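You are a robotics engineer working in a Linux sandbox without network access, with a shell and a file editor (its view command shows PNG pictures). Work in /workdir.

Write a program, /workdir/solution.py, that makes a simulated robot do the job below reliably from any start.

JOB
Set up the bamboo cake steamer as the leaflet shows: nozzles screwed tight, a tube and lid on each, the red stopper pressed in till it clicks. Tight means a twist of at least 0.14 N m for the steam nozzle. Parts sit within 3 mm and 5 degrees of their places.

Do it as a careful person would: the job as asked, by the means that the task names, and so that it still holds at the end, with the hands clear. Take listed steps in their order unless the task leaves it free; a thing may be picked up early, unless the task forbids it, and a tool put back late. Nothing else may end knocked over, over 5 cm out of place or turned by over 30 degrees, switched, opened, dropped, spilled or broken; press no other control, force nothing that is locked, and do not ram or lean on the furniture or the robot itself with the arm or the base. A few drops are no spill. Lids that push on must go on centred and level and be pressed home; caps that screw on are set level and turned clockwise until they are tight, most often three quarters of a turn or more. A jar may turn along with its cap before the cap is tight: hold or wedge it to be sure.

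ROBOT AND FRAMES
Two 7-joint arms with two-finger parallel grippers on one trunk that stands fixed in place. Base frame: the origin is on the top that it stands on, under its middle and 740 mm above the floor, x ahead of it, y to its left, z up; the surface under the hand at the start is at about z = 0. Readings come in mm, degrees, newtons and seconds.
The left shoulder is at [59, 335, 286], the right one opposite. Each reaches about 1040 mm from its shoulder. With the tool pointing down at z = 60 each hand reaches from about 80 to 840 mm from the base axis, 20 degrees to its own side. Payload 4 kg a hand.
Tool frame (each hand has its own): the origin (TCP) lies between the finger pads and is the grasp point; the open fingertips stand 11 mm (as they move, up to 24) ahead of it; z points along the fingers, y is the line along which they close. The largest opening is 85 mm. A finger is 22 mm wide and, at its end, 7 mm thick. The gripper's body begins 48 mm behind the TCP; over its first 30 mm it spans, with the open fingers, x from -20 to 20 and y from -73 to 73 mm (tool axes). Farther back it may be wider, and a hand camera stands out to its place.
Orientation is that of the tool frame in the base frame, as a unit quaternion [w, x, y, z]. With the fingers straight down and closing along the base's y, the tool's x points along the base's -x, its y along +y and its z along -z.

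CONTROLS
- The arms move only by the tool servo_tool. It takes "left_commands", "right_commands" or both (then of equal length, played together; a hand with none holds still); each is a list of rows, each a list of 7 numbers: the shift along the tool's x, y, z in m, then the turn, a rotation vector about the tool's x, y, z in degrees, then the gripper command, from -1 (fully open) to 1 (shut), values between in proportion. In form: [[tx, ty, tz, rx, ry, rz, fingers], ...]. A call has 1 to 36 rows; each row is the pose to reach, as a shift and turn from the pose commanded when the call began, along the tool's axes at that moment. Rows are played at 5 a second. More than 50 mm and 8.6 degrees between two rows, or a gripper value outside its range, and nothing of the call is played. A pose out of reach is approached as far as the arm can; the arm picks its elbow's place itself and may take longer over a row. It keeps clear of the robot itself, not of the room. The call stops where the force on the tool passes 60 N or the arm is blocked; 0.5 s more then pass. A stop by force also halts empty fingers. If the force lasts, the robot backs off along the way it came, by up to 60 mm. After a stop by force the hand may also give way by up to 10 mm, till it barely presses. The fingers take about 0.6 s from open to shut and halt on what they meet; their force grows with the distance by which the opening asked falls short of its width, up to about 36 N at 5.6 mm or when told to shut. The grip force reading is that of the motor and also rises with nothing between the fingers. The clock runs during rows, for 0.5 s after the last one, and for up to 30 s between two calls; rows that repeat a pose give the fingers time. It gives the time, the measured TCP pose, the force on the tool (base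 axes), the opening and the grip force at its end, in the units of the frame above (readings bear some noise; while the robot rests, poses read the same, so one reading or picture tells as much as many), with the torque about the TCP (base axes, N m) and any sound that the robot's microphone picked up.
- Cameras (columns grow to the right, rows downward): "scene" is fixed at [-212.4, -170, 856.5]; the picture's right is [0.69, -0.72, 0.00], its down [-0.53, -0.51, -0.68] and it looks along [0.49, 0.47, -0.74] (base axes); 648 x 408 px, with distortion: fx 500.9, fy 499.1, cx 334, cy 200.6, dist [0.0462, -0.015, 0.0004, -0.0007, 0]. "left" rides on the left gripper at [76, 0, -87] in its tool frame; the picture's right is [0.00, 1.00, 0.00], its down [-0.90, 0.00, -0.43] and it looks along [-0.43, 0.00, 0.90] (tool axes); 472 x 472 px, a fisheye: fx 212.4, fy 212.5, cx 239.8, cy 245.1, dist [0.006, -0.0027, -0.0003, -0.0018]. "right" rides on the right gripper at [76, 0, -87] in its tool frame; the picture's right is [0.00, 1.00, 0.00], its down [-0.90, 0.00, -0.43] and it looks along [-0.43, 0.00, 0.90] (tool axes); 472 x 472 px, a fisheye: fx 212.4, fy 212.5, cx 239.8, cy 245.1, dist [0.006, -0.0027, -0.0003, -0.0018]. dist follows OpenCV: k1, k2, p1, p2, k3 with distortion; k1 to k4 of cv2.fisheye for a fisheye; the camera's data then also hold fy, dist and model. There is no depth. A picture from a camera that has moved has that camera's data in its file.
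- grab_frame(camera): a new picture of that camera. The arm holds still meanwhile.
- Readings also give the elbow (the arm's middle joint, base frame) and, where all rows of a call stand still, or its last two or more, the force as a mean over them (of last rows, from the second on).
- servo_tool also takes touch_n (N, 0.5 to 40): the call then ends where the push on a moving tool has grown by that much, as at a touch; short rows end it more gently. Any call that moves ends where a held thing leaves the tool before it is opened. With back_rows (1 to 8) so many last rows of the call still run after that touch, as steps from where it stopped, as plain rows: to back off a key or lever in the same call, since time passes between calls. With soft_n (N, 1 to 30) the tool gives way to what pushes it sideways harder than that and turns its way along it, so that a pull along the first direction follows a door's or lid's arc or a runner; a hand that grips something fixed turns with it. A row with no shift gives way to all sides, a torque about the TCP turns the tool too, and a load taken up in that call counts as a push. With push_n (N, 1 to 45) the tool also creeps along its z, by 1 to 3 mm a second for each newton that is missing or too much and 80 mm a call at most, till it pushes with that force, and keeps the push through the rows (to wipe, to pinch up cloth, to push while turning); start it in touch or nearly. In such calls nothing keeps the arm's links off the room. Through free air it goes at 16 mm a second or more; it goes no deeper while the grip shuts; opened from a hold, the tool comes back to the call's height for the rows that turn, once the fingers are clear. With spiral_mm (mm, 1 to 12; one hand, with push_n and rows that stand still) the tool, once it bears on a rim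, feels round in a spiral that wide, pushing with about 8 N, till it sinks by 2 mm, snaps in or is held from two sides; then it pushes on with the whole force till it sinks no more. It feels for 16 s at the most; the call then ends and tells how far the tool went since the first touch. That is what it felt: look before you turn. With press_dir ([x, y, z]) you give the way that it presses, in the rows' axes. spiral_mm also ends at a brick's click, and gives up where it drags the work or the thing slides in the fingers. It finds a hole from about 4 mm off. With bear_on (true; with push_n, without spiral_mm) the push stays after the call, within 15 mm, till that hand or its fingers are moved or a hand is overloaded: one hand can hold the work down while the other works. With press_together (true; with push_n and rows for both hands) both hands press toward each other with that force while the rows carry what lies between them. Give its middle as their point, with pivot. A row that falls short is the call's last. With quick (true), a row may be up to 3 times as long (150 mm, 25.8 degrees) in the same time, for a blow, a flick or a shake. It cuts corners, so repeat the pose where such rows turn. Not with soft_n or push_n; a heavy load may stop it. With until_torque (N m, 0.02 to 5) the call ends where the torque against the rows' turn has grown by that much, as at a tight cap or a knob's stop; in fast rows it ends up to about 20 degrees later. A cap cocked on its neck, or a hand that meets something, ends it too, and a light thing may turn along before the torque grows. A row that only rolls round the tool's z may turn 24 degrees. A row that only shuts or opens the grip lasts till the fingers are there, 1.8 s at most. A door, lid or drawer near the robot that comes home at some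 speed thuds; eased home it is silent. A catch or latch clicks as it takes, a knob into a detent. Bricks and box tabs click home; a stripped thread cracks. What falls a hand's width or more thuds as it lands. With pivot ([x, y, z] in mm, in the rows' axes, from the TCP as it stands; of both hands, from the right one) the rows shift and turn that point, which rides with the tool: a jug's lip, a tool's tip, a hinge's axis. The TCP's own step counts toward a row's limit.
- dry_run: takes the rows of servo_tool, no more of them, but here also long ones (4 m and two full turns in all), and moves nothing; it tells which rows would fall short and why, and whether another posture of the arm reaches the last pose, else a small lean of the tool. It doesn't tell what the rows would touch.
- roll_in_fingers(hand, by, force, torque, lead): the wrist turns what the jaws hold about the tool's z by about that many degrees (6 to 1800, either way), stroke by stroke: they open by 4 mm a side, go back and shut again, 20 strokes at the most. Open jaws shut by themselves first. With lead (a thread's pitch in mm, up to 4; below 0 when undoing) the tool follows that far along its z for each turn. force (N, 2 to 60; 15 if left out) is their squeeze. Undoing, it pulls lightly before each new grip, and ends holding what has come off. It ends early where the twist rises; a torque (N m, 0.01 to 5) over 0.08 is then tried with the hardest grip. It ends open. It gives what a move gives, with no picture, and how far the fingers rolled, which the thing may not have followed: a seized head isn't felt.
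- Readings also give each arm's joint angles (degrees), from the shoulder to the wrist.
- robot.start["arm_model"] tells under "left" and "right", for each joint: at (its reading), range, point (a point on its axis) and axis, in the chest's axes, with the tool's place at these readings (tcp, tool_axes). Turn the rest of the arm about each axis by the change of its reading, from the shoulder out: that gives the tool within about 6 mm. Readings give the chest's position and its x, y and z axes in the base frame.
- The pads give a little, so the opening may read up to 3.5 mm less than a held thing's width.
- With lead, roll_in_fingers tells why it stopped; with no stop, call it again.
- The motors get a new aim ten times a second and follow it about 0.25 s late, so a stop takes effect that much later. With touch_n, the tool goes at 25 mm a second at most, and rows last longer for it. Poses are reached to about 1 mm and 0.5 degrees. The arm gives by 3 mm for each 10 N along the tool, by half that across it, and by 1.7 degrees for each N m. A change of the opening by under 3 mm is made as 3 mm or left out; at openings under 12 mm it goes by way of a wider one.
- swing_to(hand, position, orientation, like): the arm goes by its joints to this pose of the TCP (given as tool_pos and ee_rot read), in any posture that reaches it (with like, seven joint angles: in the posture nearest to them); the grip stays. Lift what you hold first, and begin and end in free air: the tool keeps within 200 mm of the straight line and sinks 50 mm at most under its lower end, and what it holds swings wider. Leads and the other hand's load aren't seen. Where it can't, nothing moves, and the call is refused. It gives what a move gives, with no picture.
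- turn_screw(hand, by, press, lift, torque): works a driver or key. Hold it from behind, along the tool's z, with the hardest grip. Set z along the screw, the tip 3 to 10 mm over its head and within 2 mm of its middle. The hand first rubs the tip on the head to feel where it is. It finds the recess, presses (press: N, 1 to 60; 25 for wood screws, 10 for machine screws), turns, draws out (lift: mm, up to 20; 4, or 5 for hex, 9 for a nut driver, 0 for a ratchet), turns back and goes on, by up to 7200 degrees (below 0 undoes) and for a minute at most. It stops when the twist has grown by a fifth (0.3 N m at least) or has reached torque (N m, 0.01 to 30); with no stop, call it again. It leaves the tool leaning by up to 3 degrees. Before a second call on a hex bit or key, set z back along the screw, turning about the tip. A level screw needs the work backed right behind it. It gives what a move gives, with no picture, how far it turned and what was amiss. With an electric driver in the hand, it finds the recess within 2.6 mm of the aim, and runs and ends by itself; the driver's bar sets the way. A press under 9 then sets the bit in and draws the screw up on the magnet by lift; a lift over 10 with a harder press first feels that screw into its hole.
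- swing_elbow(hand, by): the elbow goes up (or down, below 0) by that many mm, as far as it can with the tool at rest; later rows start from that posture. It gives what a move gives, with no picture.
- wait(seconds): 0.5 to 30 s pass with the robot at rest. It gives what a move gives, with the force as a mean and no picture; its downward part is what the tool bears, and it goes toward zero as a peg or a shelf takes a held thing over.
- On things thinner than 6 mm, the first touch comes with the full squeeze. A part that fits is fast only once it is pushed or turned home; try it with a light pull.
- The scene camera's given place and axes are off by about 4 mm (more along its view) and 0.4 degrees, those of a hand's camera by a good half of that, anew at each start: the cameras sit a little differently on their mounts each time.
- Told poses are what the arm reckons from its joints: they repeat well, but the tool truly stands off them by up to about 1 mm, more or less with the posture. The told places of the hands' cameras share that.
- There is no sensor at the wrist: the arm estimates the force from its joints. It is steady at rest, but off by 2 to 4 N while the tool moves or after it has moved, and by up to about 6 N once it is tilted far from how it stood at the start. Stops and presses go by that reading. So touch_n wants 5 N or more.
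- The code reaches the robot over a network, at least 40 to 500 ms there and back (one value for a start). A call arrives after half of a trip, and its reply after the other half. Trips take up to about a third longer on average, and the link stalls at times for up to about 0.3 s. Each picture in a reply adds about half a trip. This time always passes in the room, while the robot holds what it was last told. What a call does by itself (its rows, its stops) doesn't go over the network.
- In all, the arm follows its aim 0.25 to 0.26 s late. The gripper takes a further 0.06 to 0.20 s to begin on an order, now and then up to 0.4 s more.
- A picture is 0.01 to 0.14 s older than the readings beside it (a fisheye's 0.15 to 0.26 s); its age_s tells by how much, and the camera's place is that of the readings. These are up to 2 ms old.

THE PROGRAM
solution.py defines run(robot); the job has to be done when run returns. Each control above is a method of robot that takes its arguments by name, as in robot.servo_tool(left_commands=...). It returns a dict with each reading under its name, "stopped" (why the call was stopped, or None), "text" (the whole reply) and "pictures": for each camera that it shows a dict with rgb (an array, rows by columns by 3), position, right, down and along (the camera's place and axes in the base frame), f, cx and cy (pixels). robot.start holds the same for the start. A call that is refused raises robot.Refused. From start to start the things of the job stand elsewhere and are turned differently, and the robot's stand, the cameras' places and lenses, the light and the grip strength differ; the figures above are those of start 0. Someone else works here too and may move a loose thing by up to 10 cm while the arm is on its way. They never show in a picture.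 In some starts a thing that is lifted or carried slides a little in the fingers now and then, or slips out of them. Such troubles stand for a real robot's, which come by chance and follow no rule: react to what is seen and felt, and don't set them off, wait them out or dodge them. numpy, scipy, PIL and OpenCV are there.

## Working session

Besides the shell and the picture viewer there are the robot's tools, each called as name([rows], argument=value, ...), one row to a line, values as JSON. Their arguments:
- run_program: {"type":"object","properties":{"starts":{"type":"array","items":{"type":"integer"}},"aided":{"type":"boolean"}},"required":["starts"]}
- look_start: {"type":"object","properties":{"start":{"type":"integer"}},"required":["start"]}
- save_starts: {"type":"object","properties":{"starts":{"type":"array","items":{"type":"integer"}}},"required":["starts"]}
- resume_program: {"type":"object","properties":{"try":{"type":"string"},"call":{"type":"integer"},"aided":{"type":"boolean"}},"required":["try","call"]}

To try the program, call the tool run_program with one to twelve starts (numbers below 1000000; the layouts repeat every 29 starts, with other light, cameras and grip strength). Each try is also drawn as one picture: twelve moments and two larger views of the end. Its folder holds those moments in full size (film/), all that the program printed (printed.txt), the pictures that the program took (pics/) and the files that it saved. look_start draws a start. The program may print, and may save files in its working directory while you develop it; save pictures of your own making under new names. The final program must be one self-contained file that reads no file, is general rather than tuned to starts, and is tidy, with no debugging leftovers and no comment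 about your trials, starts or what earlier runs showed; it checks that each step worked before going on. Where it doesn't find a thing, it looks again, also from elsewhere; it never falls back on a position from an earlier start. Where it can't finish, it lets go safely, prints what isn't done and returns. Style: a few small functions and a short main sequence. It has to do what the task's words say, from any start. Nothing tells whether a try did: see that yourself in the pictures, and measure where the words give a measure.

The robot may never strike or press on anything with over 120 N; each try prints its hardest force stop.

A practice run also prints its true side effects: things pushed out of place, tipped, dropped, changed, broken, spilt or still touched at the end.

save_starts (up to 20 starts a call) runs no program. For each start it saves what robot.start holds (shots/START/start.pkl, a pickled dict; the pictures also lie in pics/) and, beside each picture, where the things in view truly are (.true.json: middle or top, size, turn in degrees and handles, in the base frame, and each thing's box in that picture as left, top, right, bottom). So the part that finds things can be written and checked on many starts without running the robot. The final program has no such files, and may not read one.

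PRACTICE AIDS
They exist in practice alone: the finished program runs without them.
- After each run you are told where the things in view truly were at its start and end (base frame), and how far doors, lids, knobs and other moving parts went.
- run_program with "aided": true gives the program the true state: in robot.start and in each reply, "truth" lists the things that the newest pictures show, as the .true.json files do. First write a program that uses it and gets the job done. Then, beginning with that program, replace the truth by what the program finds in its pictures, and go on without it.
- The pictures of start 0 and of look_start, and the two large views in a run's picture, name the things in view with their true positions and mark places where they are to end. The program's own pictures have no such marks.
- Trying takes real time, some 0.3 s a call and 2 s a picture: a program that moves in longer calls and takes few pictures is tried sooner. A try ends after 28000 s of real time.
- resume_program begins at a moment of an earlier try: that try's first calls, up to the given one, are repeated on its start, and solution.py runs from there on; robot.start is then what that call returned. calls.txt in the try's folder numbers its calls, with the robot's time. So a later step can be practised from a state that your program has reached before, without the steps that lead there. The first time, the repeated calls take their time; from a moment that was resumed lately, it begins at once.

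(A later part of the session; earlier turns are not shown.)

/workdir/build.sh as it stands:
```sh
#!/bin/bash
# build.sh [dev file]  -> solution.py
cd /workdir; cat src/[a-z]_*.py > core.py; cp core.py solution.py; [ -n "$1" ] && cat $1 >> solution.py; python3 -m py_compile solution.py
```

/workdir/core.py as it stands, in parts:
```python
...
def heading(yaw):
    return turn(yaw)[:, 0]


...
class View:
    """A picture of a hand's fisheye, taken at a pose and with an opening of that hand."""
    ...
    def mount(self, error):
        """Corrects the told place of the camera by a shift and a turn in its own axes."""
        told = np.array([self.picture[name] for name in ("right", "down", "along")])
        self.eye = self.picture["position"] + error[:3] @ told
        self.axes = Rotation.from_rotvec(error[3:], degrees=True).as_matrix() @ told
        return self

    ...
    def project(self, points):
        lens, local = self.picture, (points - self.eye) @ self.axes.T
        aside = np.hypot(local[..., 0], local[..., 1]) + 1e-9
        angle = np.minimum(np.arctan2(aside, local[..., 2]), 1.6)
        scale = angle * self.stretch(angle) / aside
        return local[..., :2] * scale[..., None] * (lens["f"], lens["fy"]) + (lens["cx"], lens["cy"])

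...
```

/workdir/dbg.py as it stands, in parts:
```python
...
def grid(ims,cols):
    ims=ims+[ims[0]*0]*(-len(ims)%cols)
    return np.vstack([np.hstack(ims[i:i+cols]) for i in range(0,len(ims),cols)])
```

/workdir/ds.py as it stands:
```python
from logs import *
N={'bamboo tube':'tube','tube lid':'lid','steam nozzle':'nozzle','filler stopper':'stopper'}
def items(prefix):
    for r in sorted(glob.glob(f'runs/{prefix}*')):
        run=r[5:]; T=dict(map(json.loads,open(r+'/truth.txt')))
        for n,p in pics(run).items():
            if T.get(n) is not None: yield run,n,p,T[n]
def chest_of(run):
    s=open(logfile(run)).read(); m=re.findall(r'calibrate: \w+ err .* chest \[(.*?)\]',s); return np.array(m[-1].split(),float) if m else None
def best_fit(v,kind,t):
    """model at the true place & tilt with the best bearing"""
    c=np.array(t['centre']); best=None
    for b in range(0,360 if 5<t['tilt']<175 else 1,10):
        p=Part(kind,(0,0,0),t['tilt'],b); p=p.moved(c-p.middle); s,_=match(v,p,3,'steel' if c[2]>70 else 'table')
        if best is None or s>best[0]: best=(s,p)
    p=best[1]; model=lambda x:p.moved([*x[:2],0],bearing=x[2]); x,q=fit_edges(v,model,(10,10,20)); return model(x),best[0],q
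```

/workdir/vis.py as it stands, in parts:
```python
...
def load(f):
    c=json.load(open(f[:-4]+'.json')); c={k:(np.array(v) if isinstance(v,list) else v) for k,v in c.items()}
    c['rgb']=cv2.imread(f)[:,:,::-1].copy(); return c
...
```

run_program(starts=[100,101,102,103,104,105,106,107,108,109,110,111])

```text
start 100: the program ran to its end; ended at 677 s after 246 calls; force stops 0; side effects: none; picture: runs/017_start100/film.png
truly, at the start (base frame, mm): steam chest middle [335.0, -62.0, 48.0], turned 84.0 degrees; bamboo tube middle [257.0, 314.0, 40.0], turned 60.0 degrees; tube lid middle [257.0, -322.0, 17.0], turned 162.0 degrees; bamboo tube middle [497.0, 205.0, 40.0], turned -117.0 degrees; tube lid middle [117.0, 22.0, 17.0], turned -111.0 degrees; bamboo tube middle [190.0, -318.0, 40.0], turned 177.0 degrees; tube lid middle [258.0, 240.0, 17.0], turned 169.0 degrees; steam nozzle middle [357.0, 243.0, 14.0], turned -128.0 degrees; steam nozzle middle [137.0, -64.0, 14.0], turned -167.0 degrees; steam nozzle middle [67.0, 168.0, 14.0], turned -18.0 degrees; filler stopper middle [136.0, 138.0, 15.0], turned -157.0 degrees; leaflet middle [584.0, -104.0, 133.0], turned -86.0 degrees; grated palm sugar jar middle [710.0, 320.0, 55.0], turned -96.0 degrees
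truly, at the end (base frame, mm): steam chest middle [335.0, -62.0, 48.0], turned 84.0 degrees; bamboo tube middle [340.0, -10.0, 126.0], turned 6.0 degrees; tube lid middle [324.0, -174.0, 175.0], turned -154.0 degrees; bamboo tube middle [331.0, -92.0, 126.0], turned 105.0 degrees; tube lid middle [331.0, -91.0, 175.0], turned 176.0 degrees; bamboo tube middle [324.0, -174.0, 126.0], turned -166.0 degrees; tube lid middle [341.0, -10.0, 175.0], turned 133.0 degrees; steam nozzle middle [340.0, -10.0, 95.0], turned -133.0 degrees; steam nozzle middle [323.0, -173.0, 95.0], turned 131.0 degrees; steam nozzle middle [332.0, -92.0, 95.0], turned -47.0 degrees; filler stopper middle [348.0, 63.0, 98.0], turned 159.0 degrees; kopitiam cup middle [697.0, -582.0, 33.0], turned -60.0 degrees; coarse rice flour box middle [730.0, 450.0, 80.0], turned -82.0 degrees

start 101: the program ran to its end; ended at 729 s after 247 calls; force stops 0; side effects: none; picture: runs/017_start101/film.png
truly, at the start (base frame, mm): steam chest middle [457.0, 116.0, 48.0], turned -90.0 degrees; bamboo tube middle [297.0, 252.0, 40.0], turned -26.0 degrees; tube lid middle [177.0, -87.0, 17.0], turned 1.0 degrees; bamboo tube middle [356.0, 408.0, 40.0], turned 144.0 degrees; tube lid middle [145.0, -150.0, 17.0], turned 87.0 degrees; bamboo tube middle [513.0, -143.0, 40.0], turned -110.0 degrees; tube lid middle [123.0, 143.0, 17.0], turned -175.0 degrees; steam nozzle middle [244.0, 484.0, 14.0], turned -38.0 degrees; steam nozzle middle [280.0, 125.0, 14.0], turned -112.0 degrees; steam nozzle middle [194.0, 263.0, 14.0], turned -124.0 degrees; filler stopper middle [315.0, -130.0, 15.0], turned -40.0 degrees; leaflet middle [678.0, 228.0, 133.0], turned -93.0 degrees
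truly, at the end (base frame, mm): steam chest middle [457.0, 116.0, 48.0], turned -90.0 degrees; bamboo tube middle [457.0, 147.0, 126.0], turned -48.0 degrees; tube lid middle [457.0, 147.0, 175.0], turned 18.0 degrees; bamboo tube middle [457.0, 229.0, 126.0], turned 99.0 degrees; tube lid middle [457.0, 65.0, 175.0], turned 149.0 degrees; bamboo tube middle [457.0, 65.0, 126.0], turned -89.0 degrees; tube lid middle [458.0, 229.0, 175.0], turned -108.0 degrees; steam nozzle middle [457.0, 228.0, 95.0], turned -116.0 degrees; steam nozzle middle [457.0, 64.0, 95.0], turned -125.0 degrees; steam nozzle middle [457.0, 146.0, 95.0], turned -158.0 degrees; filler stopper middle [456.0, -10.0, 98.0], turned -62.0 degrees; grated palm sugar jar middle [710.0, 520.0, 55.0], turned -96.0 degrees; coarse rice flour box middle [730.0, 650.0, 80.0], turned -82.0 degrees
fit lid 2 - the lid is not in the fingers

start 102: the program ran to its end; ended at 755 s after 251 calls; force stops 0; side effects: none; picture: runs/017_start102/film.png
truly, at the start (base frame, mm): steam chest middle [390.0, -65.0, 48.0], turned -96.0 degrees; bamboo tube middle [321.0, 301.0, 40.0], turned -161.0 degrees; tube lid middle [299.0, -325.0, 17.0], turned 89.0 degrees; bamboo tube middle [180.0, 65.0, 40.0], turned -179.0 degrees; tube lid middle [225.0, -186.0, 17.0], turned 62.0 degrees; bamboo tube middle [133.0, -73.0, 40.0], turned 172.0 degrees; tube lid middle [361.0, 224.0, 17.0], turned 169.0 degrees; steam nozzle middle [109.0, 186.0, 14.0], turned 118.0 degrees; steam nozzle middle [214.0, -371.0, 14.0], turned -32.0 degrees; steam nozzle middle [214.0, -24.0, 14.0], turned -118.0 degrees; filler stopper middle [455.0, -335.0, 15.0], turned -4.0 degrees; kopitiam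 cup middle [697.0, -582.0, 33.0], turned -60.0 degrees; leaflet middle [662.0, -100.0, 133.0], turned -98.0 degrees
truly, at the end (base frame, mm): steam chest middle [390.0, -64.0, 48.0], turned -96.0 degrees; bamboo tube middle [402.0, 47.0, 126.0], turned 167.0 degrees; tube lid middle [384.0, -116.0, 175.0], turned 142.0 degrees; bamboo tube middle [393.0, -34.0, 126.0], turned 141.0 degrees; tube lid middle [394.0, -34.0, 175.0], turned 100.0 degrees; bamboo tube middle [384.0, -116.0, 126.0], turned 132.0 degrees; tube lid middle [401.0, 47.0, 175.0], turned 139.0 degrees; steam nozzle middle [402.0, 47.0, 95.0], turned 85.0 degrees; steam nozzle middle [384.0, -116.0, 95.0], turned 13.0 degrees; steam nozzle middle [393.0, -35.0, 95.0], turned -72.0 degrees; filler stopper middle [377.0, -190.0, 98.0], turned 20.0 degrees; kopitiam cup middle [697.0, -582.0, 33.0], turned -60.0 degrees; coarse rice flour box middle [730.0, 450.0, 80.0], turned -82.0 degrees
fit tube 2 - the tube is not in the fingers

start 103: the program ran to its end; ended at 815 s after 259 calls; force stops 0; side effects: none; picture: runs/017_start103/film.png
truly, at the start (base frame, mm): steam chest middle [437.0, 21.0, 48.0], turned -113.0 degrees; bamboo tube middle [127.0, 244.0, 40.0], turned -107.0 degrees; tube lid middle [56.0, -160.0, 17.0], turned 110.0 degrees; bamboo tube middle [260.0, 352.0, 40.0], turned 69.0 degrees; tube lid middle [242.0, -188.0, 17.0], turned 71.0 degrees; bamboo tube middle [364.0, -339.0, 40.0], turned -57.0 degrees; tube lid middle [126.0, -127.0, 17.0], turned 177.0 degrees; steam nozzle middle [229.0, -95.0, 14.0], turned -98.0 degrees; steam nozzle middle [222.0, -371.0, 14.0], turned -44.0 degrees; steam nozzle middle [164.0, 81.0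, 14.0], turned -108.0 degrees; filler stopper middle [247.0, 84.0, 15.0], turned 121.0 degrees; leaflet middle [694.0, -27.0, 133.0], turned -89.0 degrees; kopitiam cup middle [697.0, -582.0, 33.0], turned -60.0 degrees
truly, at the end (base frame, mm): steam chest middle [437.0, 21.0, 48.0], turned -113.0 degrees; bamboo tube middle [449.0, 49.0, 126.0], turned -137.0 degrees; tube lid middle [449.0, 50.0, 175.0], turned 169.0 degrees; bamboo tube middle [481.0, 125.0, 126.0], turned -32.0 degrees; tube lid middle [417.0, -27.0, 175.0], turned 108.0 degrees; bamboo tube middle [417.0, -27.0, 126.0], turned -6.0 degrees; tube lid middle [481.0, 125.0, 175.0], turned -108.0 degrees; steam nozzle middle [449.0, 49.0, 95.0], turned -39.0 degrees; steam nozzle middle [417.0, -27.0, 95.0], turned -4.0 degrees; steam nozzle middle [481.0, 124.0, 95.0], turned -89.0 degrees; filler stopper middle [388.0, -95.0, 98.0], turned 77.0 degrees; kopitiam cup middle [697.0, -582.0, 33.0], turned -60.0 degrees; coarse rice flour box middle [730.0, 450.0, 80.0], turned -82.0 degrees

start 104: the program ran to its end; ended at 807 s after 280 calls; force stops 0; side effects: none; picture: runs/017_start104/film.png
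truly, at the start (base frame, mm): steam chest middle [399.0, 63.0, 48.0], turned -91.0 degrees; bamboo tube middle [437.0, 464.0, 40.0], turned 38.0 degrees; tube lid middle [83.0, -102.0, 17.0], turned 135.0 degrees; bamboo tube middle [126.0, 70.0, 40.0], turned 156.0 degrees; tube lid middle [257.0, -304.0, 17.0], turned 86.0 degrees; bamboo tube middle [322.0, -196.0, 40.0], turned 179.0 degrees; tube lid middle [223.0, 32.0, 17.0], turned -107.0 degrees; steam nozzle middle [236.0, 264.0, 14.0], turned 2.0 degrees; steam nozzle middle [411.0, -229.0, 14.0], turned -30.0 degrees; steam nozzle middle [223.0, 341.0, 14.0], turned 150.0 degrees; filler stopper middle [213.0, -173.0, 15.0], turned 91.0 degrees; leaflet middle [677.0, -46.0, 133.0], turned -88.0 degrees; kopitiam cup middle [697.0, -482.0, 33.0], turned -60.0 degrees
truly, at the end (base frame, mm): steam chest middle [399.0, 63.0, 48.0], turned -91.0 degrees; bamboo tube middle [401.0, 175.0, 126.0], turned -17.0 degrees; tube lid middle [398.0, 93.0, 175.0], turned -174.0 degrees; bamboo tube middle [399.0, 93.0, 126.0], turned 38.0 degrees; tube lid middle [397.0, 11.0, 175.0], turned 122.0 degrees; bamboo tube middle [398.0, 11.0, 126.0], turned -162.0 degrees; tube lid middle [401.0, 174.0, 175.0], turned -38.0 degrees; steam nozzle middle [401.0, 175.0, 95.0], turned 59.0 degrees; filler stopper middle [396.0, -63.0, 98.0], turned 137.0 degrees; coarse rice flour box middle [730.0, 550.0, 80.0], turned -82.0 degrees; kopitiam cup middle [697.0, -482.0, 33.0], turned -60.0 degrees; grated palm sugar jar middle [710.0, 420.0, 55.0], turned -96.0 degrees
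fit nozzle 1 - the nozzle is not in the fingers
fit nozzle 2 - the nozzle is not in the fingers

start 105: the program ran to its end; ended at 714 s after 246 calls; force stops 0; side effects: none; picture: runs/017_start105/film.png
truly, at the start (base frame, mm): steam chest middle [386.0, 14.0, 48.0], turned 86.0 degrees; bamboo tube middle [237.0, 307.0, 40.0], turned -146.0 degrees; tube lid middle [358.0, -231.0, 17.0], turned 116.0 degrees; bamboo tube middle [459.0, 306.0, 40.0], turned 97.0 degrees; tube lid middle [328.0, -351.0, 17.0], turned 61.0 degrees; bamboo tube middle [254.0, -250.0, 40.0], turned 67.0 degrees; tube lid middle [134.0, 158.0, 17.0], turned -38.0 degrees; steam nozzle middle [364.0, 479.0, 14.0], turned 10.0 degrees; steam nozzle middle [207.0, -77.0, 14.0], turned 112.0 degrees; steam nozzle middle [229.0, 87.0, 14.0], turned 144.0 degrees; filler stopper middle [140.0, -129.0, 15.0], turned -156.0 degrees; leaflet middle [605.0, -102.0, 133.0], turned -85.0 degrees
truly, at the end (base frame, mm): steam chest middle [386.0, 14.0, 48.0], turned 86.0 degrees; bamboo tube middle [385.0, -16.0, 126.0], turned 171.0 degrees; tube lid middle [386.0, -16.0, 175.0], turned 140.0 degrees; bamboo tube middle [390.0, 66.0, 126.0], turned 65.0 degrees; tube lid middle [380.0, -98.0, 175.0], turned 117.0 degrees; bamboo tube middle [380.0, -97.0, 126.0], turned 99.0 degrees; tube lid middle [389.0, 66.0, 175.0], turned -120.0 degrees; steam nozzle middle [379.0, -97.0, 95.0], turned 85.0 degrees; steam nozzle middle [384.0, -16.0, 95.0], turned 64.0 degrees; kopitiam cup middle [697.0, -532.0, 33.0], turned -60.0 degrees; coarse rice flour box middle [730.0, 500.0, 80.0], turned -82.0 degrees

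start 106: the program ran to its end; ended at 708 s after 246 calls; force stops 0; side effects: none; picture: runs/017_start106/film.png
truly, at the start (base frame, mm): steam chest middle [407.0, 161.0, 48.0], turned -88.0 degrees; bamboo tube middle [293.0, 591.0, 40.0], turned 69.0 degrees; tube lid middle [349.0, -83.0, 17.0], turned 177.0 degrees; bamboo tube middle [261.0, 307.0, 40.0], turned -156.0 degrees; tube lid middle [440.0, -127.0, 17.0], turned 90.0 degrees; bamboo tube middle [348.0, -259.0, 40.0], turned -42.0 degrees; tube lid middle [201.0, 64.0, 17.0], turned 88.0 degrees; steam nozzle middle [231.0, 468.0, 14.0], turned -87.0 degrees; steam nozzle middle [119.0, -66.0, 14.0], turned 85.0 degrees; steam nozzle middle [275.0, 230.0, 14.0], turned -133.0 degrees; filler stopper middle [189.0, 208.0, 15.0], turned -25.0 degrees; leaflet middle [644.0, 199.0, 133.0], turned -81.0 degrees; kopitiam cup middle [697.0, -382.0, 33.0], turned -60.0 degrees
truly, at the end (base frame, mm): steam chest middle [407.0, 161.0, 48.0], turned -88.0 degrees; bamboo tube middle [402.0, 272.0, 126.0], turned -17.0 degrees; tube lid middle [404.0, 190.0, 175.0], turned -140.0 degrees; bamboo tube middle [405.0, 191.0, 126.0], turned 147.0 degrees; tube lid middle [407.0, 108.0, 175.0], turned 119.0 degrees; bamboo tube middle [408.0, 109.0, 126.0], turned 2.0 degrees; tube lid middle [402.0, 273.0, 175.0], turned 173.0 degrees; steam nozzle middle [403.0, 273.0, 95.0], turned -168.0 degrees; steam nozzle middle [408.0, 109.0, 95.0], turned 103.0 degrees; filler stopper middle [411.0, 35.0, 98.0], turned -70.0 degrees; grated palm sugar jar middle [710.0, 520.0, 55.0], turned -96.0 degrees; coarse rice flour box middle [730.0, 650.0, 80.0], turned -82.0 degrees

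start 107: the program ran to its end; ended at 706 s after 266 calls; force stops 0; side effects: none; picture: runs/017_start107/film.png
truly, at the start (base frame, mm): steam chest middle [457.0, 109.0, 48.0], turned 98.0 degrees; bamboo tube middle [182.0, 418.0, 40.0], turned 45.0 degrees; tube lid middle [309.0, -182.0, 17.0], turned -9.0 degrees; bamboo tube middle [520.0, 381.0, 40.0], turned 29.0 degrees; tube lid middle [153.0, -275.0, 17.0], turned -54.0 degrees; bamboo tube middle [381.0, -207.0, 40.0], turned -136.0 degrees; tube lid middle [299.0, 106.0, 17.0], turned 71.0 degrees; steam nozzle middle [85.0, 88.0, 14.0], turned -79.0 degrees; steam nozzle middle [235.0, -9.0, 14.0], turned 84.0 degrees; steam nozzle middle [160.0, 82.0, 14.0], turned 88.0 degrees; filler stopper middle [304.0, 217.0, 15.0], turned 106.0 degrees; leaflet middle [695.0, 76.0, 133.0], turned -90.0 degrees; grated palm sugar jar middle [710.0, 420.0, 55.0], turned -96.0 degrees; coarse rice flour box middle [730.0, 550.0, 80.0], turned -82.0 degrees
truly, at the end (base frame, mm): steam chest middle [457.0, 109.0, 48.0], turned 98.0 degrees; bamboo tube middle [450.0, 161.0, 126.0], turned -32.0 degrees; tube lid middle [461.0, 79.0, 175.0], turned -7.0 degrees; bamboo tube middle [461.0, 80.0, 126.0], turned -15.0 degrees; tube lid middle [472.0, -2.0, 175.0], turned -22.0 degrees; bamboo tube middle [471.0, -2.0, 126.0], turned -107.0 degrees; tube lid middle [449.0, 162.0, 175.0], turned 49.0 degrees; steam nozzle middle [471.0, -2.0, 95.0], turned 56.0 degrees; filler stopper middle [440.0, 234.0, 98.0], turned 76.0 degrees; coarse rice flour box middle [730.0, 550.0, 80.0], turned -82.0 degrees; kopitiam cup middle [697.0, -482.0, 33.0], turned -60.0 degrees; grated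 palm sugar jar middle [710.0, 420.0, 55.0], turned -96.0 degrees
fit nozzle 1 - the nozzle is not in the fingers
fit tube 1 - it needs a new grip

start 108: the program ran to its end; ended at 696 s after 254 calls; force stops 0; side effects: none; picture: runs/017_start108/film.png
truly, at the start (base frame, mm): steam chest middle [369.0, -53.0, 48.0], turned -90.0 degrees; bamboo tube middle [355.0, 310.0, 40.0], turned -137.0 degrees; tube lid middle [359.0, -366.0, 17.0], turned 152.0 degrees; bamboo tube middle [298.0, 244.0, 40.0], turned -178.0 degrees; tube lid middle [246.0, -307.0, 17.0], turned -73.0 degrees; bamboo tube middle [204.0, -191.0, 40.0], turned -86.0 degrees; tube lid middle [174.0, -102.0, 17.0], turned -153.0 degrees; steam nozzle middle [200.0, 79.0, 14.0], turned 49.0 degrees; steam nozzle middle [105.0, 21.0, 14.0], turned -122.0 degrees; steam nozzle middle [108.0, 191.0, 14.0], turned -129.0 degrees; filler stopper middle [418.0, -294.0, 15.0], turned 12.0 degrees; leaflet middle [589.0, 12.0, 133.0], turned -82.0 degrees; kopitiam cup middle [697.0, -582.0, 33.0], turned -60.0 degrees; grated palm sugar jar middle [710.0, 320.0, 55.0], turned -96.0 degrees
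truly, at the end (base frame, mm): steam chest middle [369.0, -53.0, 48.0], turned -90.0 degrees; bamboo tube middle [368.0, 59.0, 126.0], turned 171.0 degrees; tube lid middle [370.0, -105.0, 175.0], turned -137.0 degrees; bamboo tube middle [368.0, -23.0, 126.0], turned 50.0 degrees; tube lid middle [369.0, -23.0, 175.0], turned -38.0 degrees; bamboo tube middle [369.0, -105.0, 126.0], turned -86.0 degrees; tube lid middle [369.0, 60.0, 175.0], turned -79.0 degrees; steam nozzle middle [369.0, -23.0, 95.0], turned 51.0 degrees; steam nozzle middle [369.0, -105.0, 95.0], turned 167.0 degrees; steam nozzle middle [368.0, 59.0, 95.0], turned -160.0 degrees; filler stopper middle [369.0, -179.0, 98.0], turned 25.0 degrees; kopitiam cup middle [697.0, -582.0, 33.0], turned -60.0 degrees; coarse rice flour box middle [730.0, 450.0, 80.0], turned -82.0 degrees

start 109: the program ran to its end; ended at 748 s after 270 calls; force stops 0; side effects: none; picture: runs/017_start109/film.png
truly, at the start (base frame, mm): steam chest middle [420.0, 40.0, 48.0], turned -114.0 degrees; bamboo tube middle [358.0, 292.0, 40.0], turned 87.0 degrees; tube lid middle [271.0, -312.0, 17.0], turned 54.0 degrees; bamboo tube middle [125.0, 410.0, 40.0], turned 152.0 degrees; tube lid middle [229.0, -229.0, 17.0], turned -86.0 degrees; bamboo tube middle [424.0, -327.0, 40.0], turned -6.0 degrees; tube lid middle [200.0, 76.0, 17.0], turned 150.0 degrees; steam nozzle middle [484.0, 293.0, 14.0], turned 172.0 degrees; steam nozzle middle [186.0, -130.0, 14.0], turned 69.0 degrees; steam nozzle middle [216.0, 153.0, 14.0], turned 97.0 degrees; filler stopper middle [187.0, 294.0, 15.0], turned -67.0 degrees; kopitiam cup middle [697.0, -482.0, 33.0], turned -60.0 degrees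; leaflet middle [694.0, 50.0, 133.0], turned -90.0 degrees; grated palm sugar jar middle [710.0, 420.0, 55.0], turned -96.0 degrees
truly, at the end (base frame, mm): steam chest middle [420.0, 40.0, 48.0], turned -114.0 degrees; bamboo tube middle [431.0, 67.0, 126.0], turned 23.0 degrees; tube lid middle [398.0, -7.0, 175.0], turned 85.0 degrees; bamboo tube middle [465.0, 142.0, 126.0], turned 22.0 degrees; tube lid middle [431.0, 67.0, 175.0], turned -47.0 degrees; bamboo tube middle [398.0, -7.0, 126.0], turned 32.0 degrees; tube lid middle [464.0, 142.0, 175.0], turned -164.0 degrees; steam nozzle middle [466.0, 142.0, 95.0], turned 164.0 degrees; steam nozzle middle [398.0, -7.0, 95.0], turned 86.0 degrees; steam nozzle middle [432.0, 68.0, 95.0], turned 97.0 degrees; filler stopper middle [368.0, -75.0, 98.0], turned -49.0 degrees; coarse rice flour box middle [730.0, 550.0, 80.0], turned -82.0 degrees; kopitiam cup middle [697.0, -482.0, 33.0], turned -60.0 degrees; grated palm sugar jar middle [710.0, 420.0, 55.0], turned -96.0 degrees
fit tube 3 - it needs a new grip

start 110: the program ran to its end; ended at 731 s after 271 calls; force stops 0; side effects: none; picture: runs/017_start110/film.png
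truly, at the start (base frame, mm): steam chest middle [388.0, -271.0, 48.0], turned -81.0 degrees; bamboo tube middle [370.0, 26.0, 40.0], turned 128.0 degrees; tube lid middle [398.0, -553.0, 17.0], turned -33.0 degrees; bamboo tube middle [196.0, -79.0, 40.0], turned -45.0 degrees; tube lid middle [161.0, -282.0, 17.0], turned 72.0 degrees; bamboo tube middle [406.0, -640.0, 40.0], turned -5.0 degrees; tube lid middle [265.0, 10.0, 17.0], turned -55.0 degrees; steam nozzle middle [76.0, -141.0, 14.0], turned -132.0 degrees; steam nozzle middle [297.0, -544.0, 14.0], turned 22.0 degrees; steam nozzle middle [140.0, -3.0, 14.0], turned -68.0 degrees; filler stopper middle [251.0, -406.0, 15.0], turned -167.0 degrees; grated palm sugar jar middle [710.0, 120.0, 55.0], turned -96.0 degrees; leaflet middle [647.0, -312.0, 133.0], turned -82.0 degrees; coarse rice flour box middle [730.0, 250.0, 80.0], turned -82.0 degrees
truly, at the end (base frame, mm): steam chest middle [388.0, -271.0, 48.0], turned -81.0 degrees; bamboo tube middle [370.0, -160.0, 126.0], turned 107.0 degrees; tube lid middle [397.0, -323.0, 175.0], turned 24.0 degrees; bamboo tube middle [383.0, -241.0, 126.0], turned -174.0 degrees; tube lid middle [383.0, -240.0, 175.0], turned 71.0 degrees; bamboo tube middle [396.0, -322.0, 126.0], turned 49.0 degrees; tube lid middle [370.0, -159.0, 175.0], turned -69.0 degrees; steam nozzle middle [383.0, -241.0, 95.0], turned 52.0 degrees; steam nozzle middle [397.0, -322.0, 95.0], turned 23.0 degrees; steam nozzle middle [370.0, -160.0, 95.0], turned -88.0 degrees; filler stopper middle [409.0, -395.0, 98.0], turned 173.0 degrees; leaflet middle [647.0, -312.0, 133.0], turned -82.0 degrees
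fit nozzle 2 - the nozzle is not in the fingers
fit nozzle 2 - it needs a new grip

start 111: the program ran to its end; ended at 708 s after 261 calls; force stops 0; side effects: none; picture: runs/017_start111/film.png
truly, at the start (base frame, mm): steam chest middle [445.0, 145.0, 48.0], turned -98.0 degrees; bamboo tube middle [362.0, 432.0, 40.0], turned -11.0 degrees; tube lid middle [180.0, -117.0, 17.0], turned 41.0 degrees; bamboo tube middle [191.0, 404.0, 40.0], turned 38.0 degrees; tube lid middle [290.0, -112.0, 17.0], turned -14.0 degrees; bamboo tube middle [420.0, -197.0, 40.0], turned -164.0 degrees; tube lid middle [486.0, 390.0, 17.0], turned 85.0 degrees; steam nozzle middle [233.0, 62.0, 14.0], turned -132.0 degrees; steam nozzle middle [279.0, -25.0, 14.0], turned -83.0 degrees; steam nozzle middle [357.0, 510.0, 14.0], turned -11.0 degrees; filler stopper middle [257.0, 201.0, 15.0], turned -87.0 degrees; leaflet middle [692.0, 45.0, 133.0], turned -90.0 degrees; grated palm sugar jar middle [710.0, 470.0, 55.0], turned -96.0 degrees
truly, at the end (base frame, mm): steam chest middle [445.0, 145.0, 48.0], turned -98.0 degrees; bamboo tube middle [461.0, 256.0, 126.0], turned -80.0 degrees; tube lid middle [438.0, 94.0, 175.0], turned 86.0 degrees; bamboo tube middle [449.0, 174.0, 126.0], turned -160.0 degrees; tube lid middle [450.0, 175.0, 175.0], turned 25.0 degrees; bamboo tube middle [438.0, 93.0, 126.0], turned -121.0 degrees; tube lid middle [460.0, 257.0, 175.0], turned 11.0 degrees; steam nozzle middle [460.0, 256.0, 95.0], turned -42.0 degrees; filler stopper middle [428.0, 20.0, 98.0], turned -122.0 degrees; grated palm sugar jar middle [710.0, 470.0, 55.0], turned -96.0 degrees; coarse rice flour box middle [730.0, 600.0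, 80.0], turned -82.0 degrees; kopitiam cup middle [697.0, -432.0, 33.0], turned -60.0 degrees
fit tube 2 - it needs a new grip
```

View /workdir/runs/017_start105/film.png

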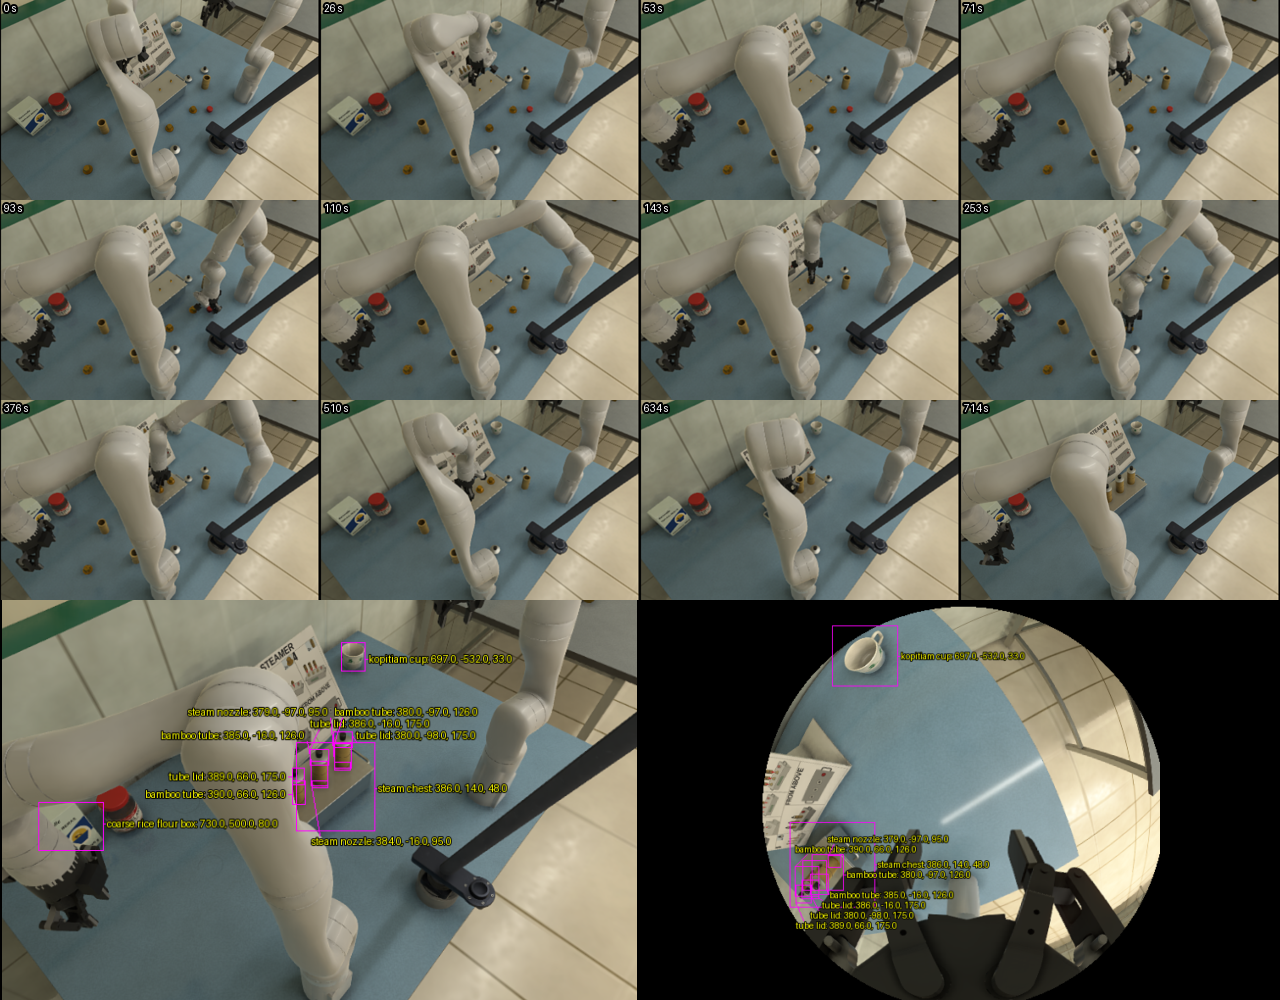

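```bash
cd /workdir; cp solution.py solution_017.py; rm -rf src_v5; cp -r src src_v5; ls runs/017_start105 runs/017_start105/film; ls runs/017_start105/pics | tail -8; head -5 runs/017_start105/calls.txt | cut -c1-200
```

```text
runs/017_start105:
calls.txt
film
film.png
pics
printed.txt
solution.py

runs/017_start105/film:
00_0s.png
01_26s.png
02_53s.png
03_71s.png
04_93s.png
05_110s.png
06_143s.png
07_253s.png
08_376s.png
09_510s.png
10_634s.png
11_714s.png
270_right.json
270_right.png
273_right.json
273_right.png
276_right.json
276_right.png
280_right.json
280_right.png
1 8.9 s swing_to
2 17.3 s swing_to
3 22.2 s servo_tool
4 26.1 s servo_tool
5 28.0 s swing_elbow
```

```bash
cd /workdir && python3 - <<'EOF'
import cv2,glob,numpy as np
F=sorted(glob.glob('runs/017_start105/pics/*.png'))[-3:]
cv2.imwrite('o.png',np.hstack([cv2.imread(f) for f in F]))
EOF
awk '{c[$4]++} END{for(k in c)print k,c[k]}' runs/017_start105/calls.txt; cat runs/017_*/calls.txt | grep -c swing_elbow
```

```text
wait 41
swing_to 2
grab_frame 41
roll_in_fingers 6
swing_elbow 10
servo_tool 146
122
```

View /workdir/o.png

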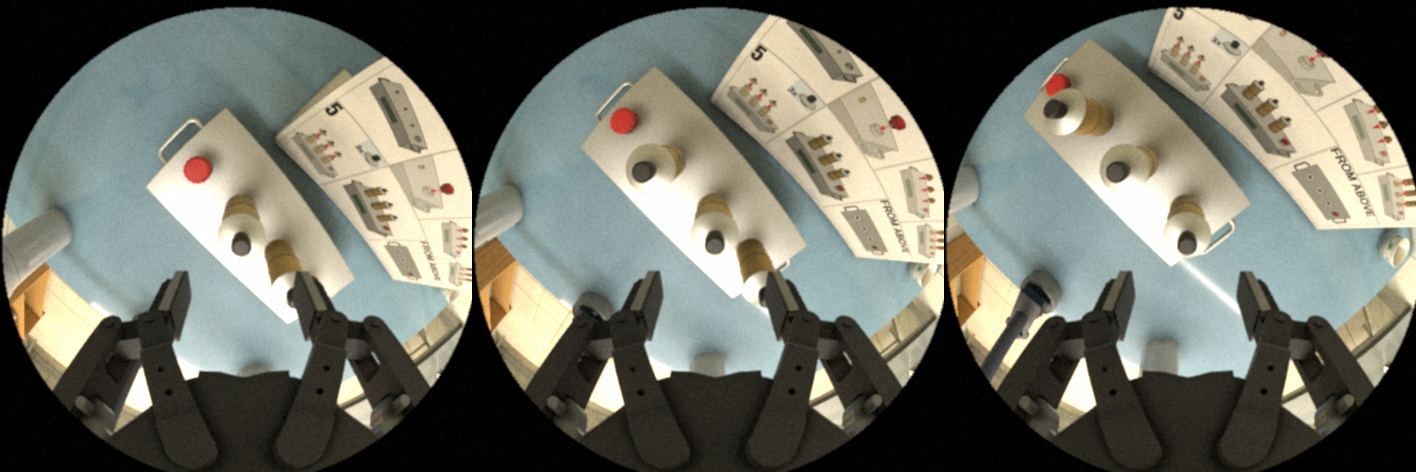

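```bash
cd /workdir && cat logs.py | head -30; cat > t30.py <<'EOF'
from ds import *
L={100:(584,-104,-86),101:(678,228,-93),102:(662,-100,-98),103:(694,-27,-89),104:(677,-46,-88),105:(605,-102,-85),106:(644,199,-81),107:(695,76,-90),108:(589,12,-82),109:(694,50,-90),110:(647,-312,-82),111:(692,45,-90)}
ims=[]
for s,(x,y,a) in L.items():
    best=None; c=np.array([x,y,133.]); right=heading(a); back=heading(a+90); up=np.array([0,0,1.])*np.cos(.3)+back*np.sin(.3)
    u,v=np.meshgrid(np.linspace(-190,190,420),np.linspace(150,-140,320)); P=c-back*25+u[...,None]*right+v[...,None]*up
    for f in sorted(glob.glob(f'runs/017_start{s}/pics/*t.json')):
        js=json.load(open(f)); cam=js.get('camera',js)
        if 'position' not in cam: continue
        V=View.__new__(View); V.picture={k:(np.array(w,float) if isinstance(w,list) else w) for k,w in cam.items()}; V.mount(np.zeros(6))
        px=V.project(P[::40,::40]); ok=(np.hypot(*(px-240).transpose(2,0,1))<225)&(px[...,1]<290)
        area=cv2.contourArea(np.float32([px[0,0],px[0,-1],px[-1,-1],px[-1,0]]))*ok.mean()**6*((V.eye-c)@back<-120)
        if best is None or area>best[0]: best=(area,V,f)
    _,V,f=best; px=np.float32(V.project(P)); im=cv2.remap(cv2.imread(f[:-5]+'.png'),px[...,0],px[...,1],cv2.INTER_CUBIC); cv2.putText(im,str(s),(2,14),0,.5,(0,0,255),1); ims.append(im)
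cv2.imwrite('o.png',grid(ims,4))
EOF
python3 t30.py
```

```text
from dbg import *
import re,glob,json
np.set_printoptions(precision=1,suppress=True,linewidth=200)
import os
def logfile(run): return f'runs/{run}/log.txt' if os.path.exists(f'runs/{run}/log.txt') else f'runs/{run}/printed.txt'
def err(run,side):
    m=re.findall(rf'calibrate: {side} err (\[.*?\])',open(logfile(run)).read()); return eval(m[-1]) if m else [0]*6
def pics(run):
    """call number -> dict(file, side, opening, lines)"""
    files=[f for f in sorted(glob.glob(f'runs/{run}/pics/*.png'),key=lambda f:int(f.split('/')[-1].split('_')[0])) if '/000_' not in f]
    out={};op={'l':85,'r':85};cur=None
    for line in open(logfile(run)):
        m=re.match(r'\s+#(\d+) pic (\w+)',line)
        if m:
            if len(out)>=len(files): break
            cur=out[int(m[1])]=dict(file=files[len(out)],side=m[2],opening=op[m[2][0]],lines=[],run=run); continue
        m=re.match(r'\s+#\d+ [\d.]+ ([lr]) .* o([\d.]+) J',line)
        if m: op[m[1]]=float(m[2]); cur=None
        elif cur is not None: cur['lines'].append(line.strip())
    return out
def vw(p): return view_of(p['file'],p['opening'],err(p['run'],p['side']))
def tile(v,p,size,parts=None,n=400): return cv2.resize(crop(v,p,size,S=12,parts=[p] if parts is None else parts),(n,n),interpolation=cv2.INTER_AREA)
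```

View /workdir/o.png

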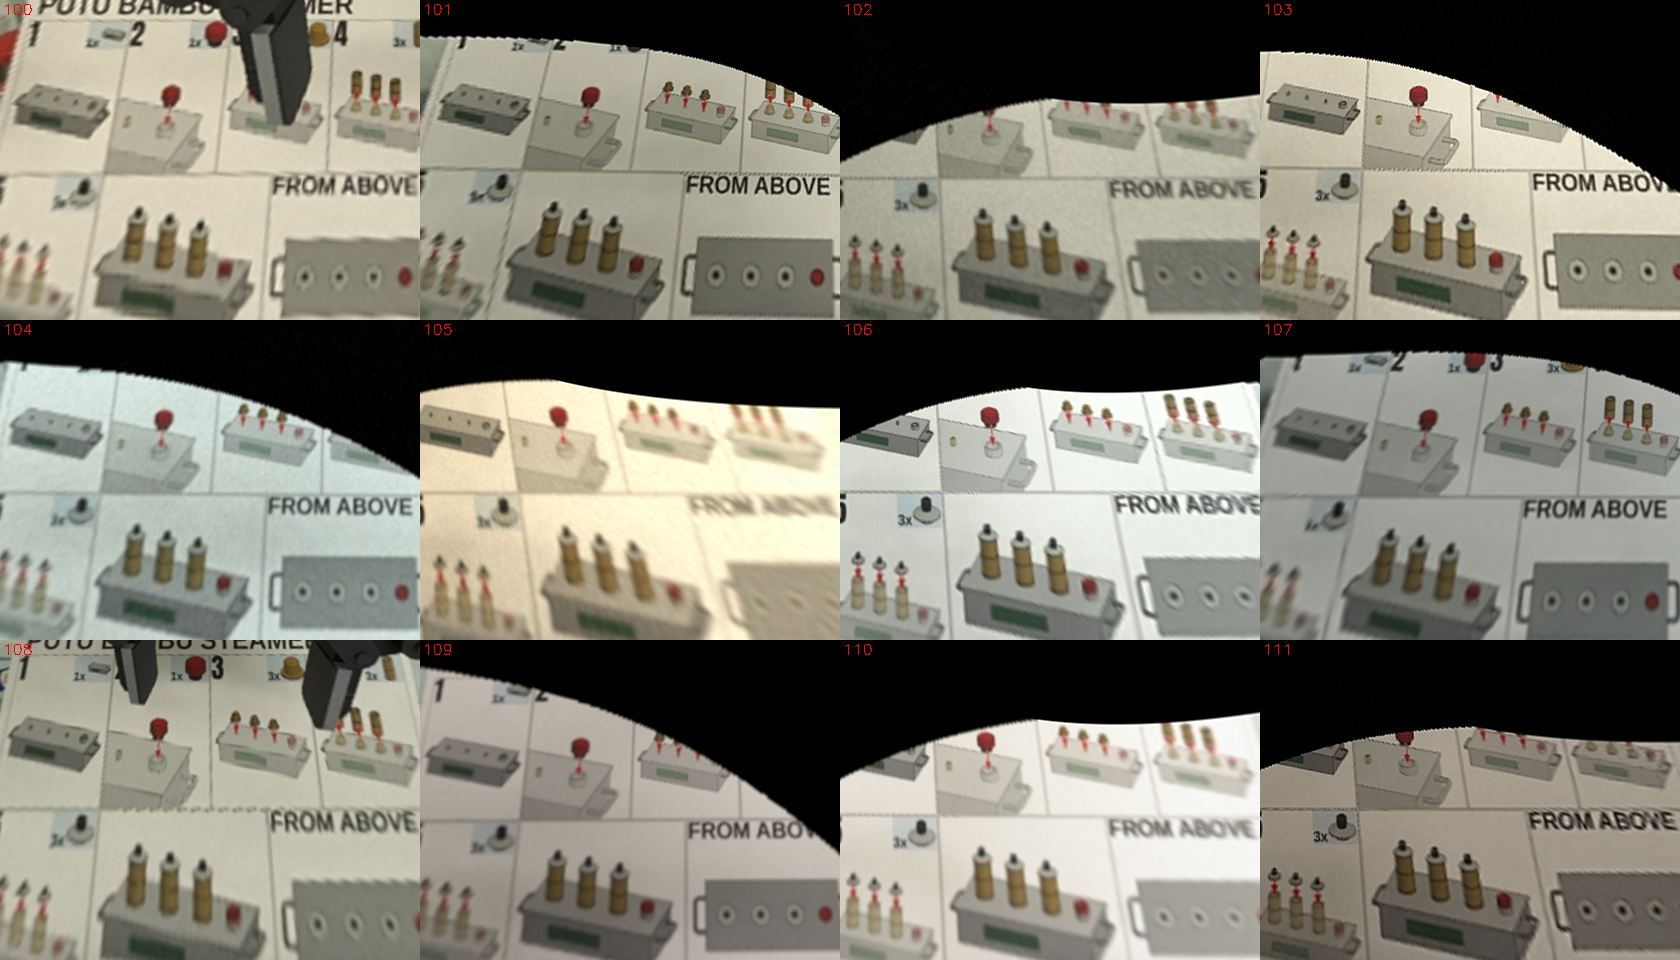

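```bash
cd /workdir && cat dev.py drop.py > dev_drop.py && ./build.sh dev_drop.py
```

```text
(no output)
```

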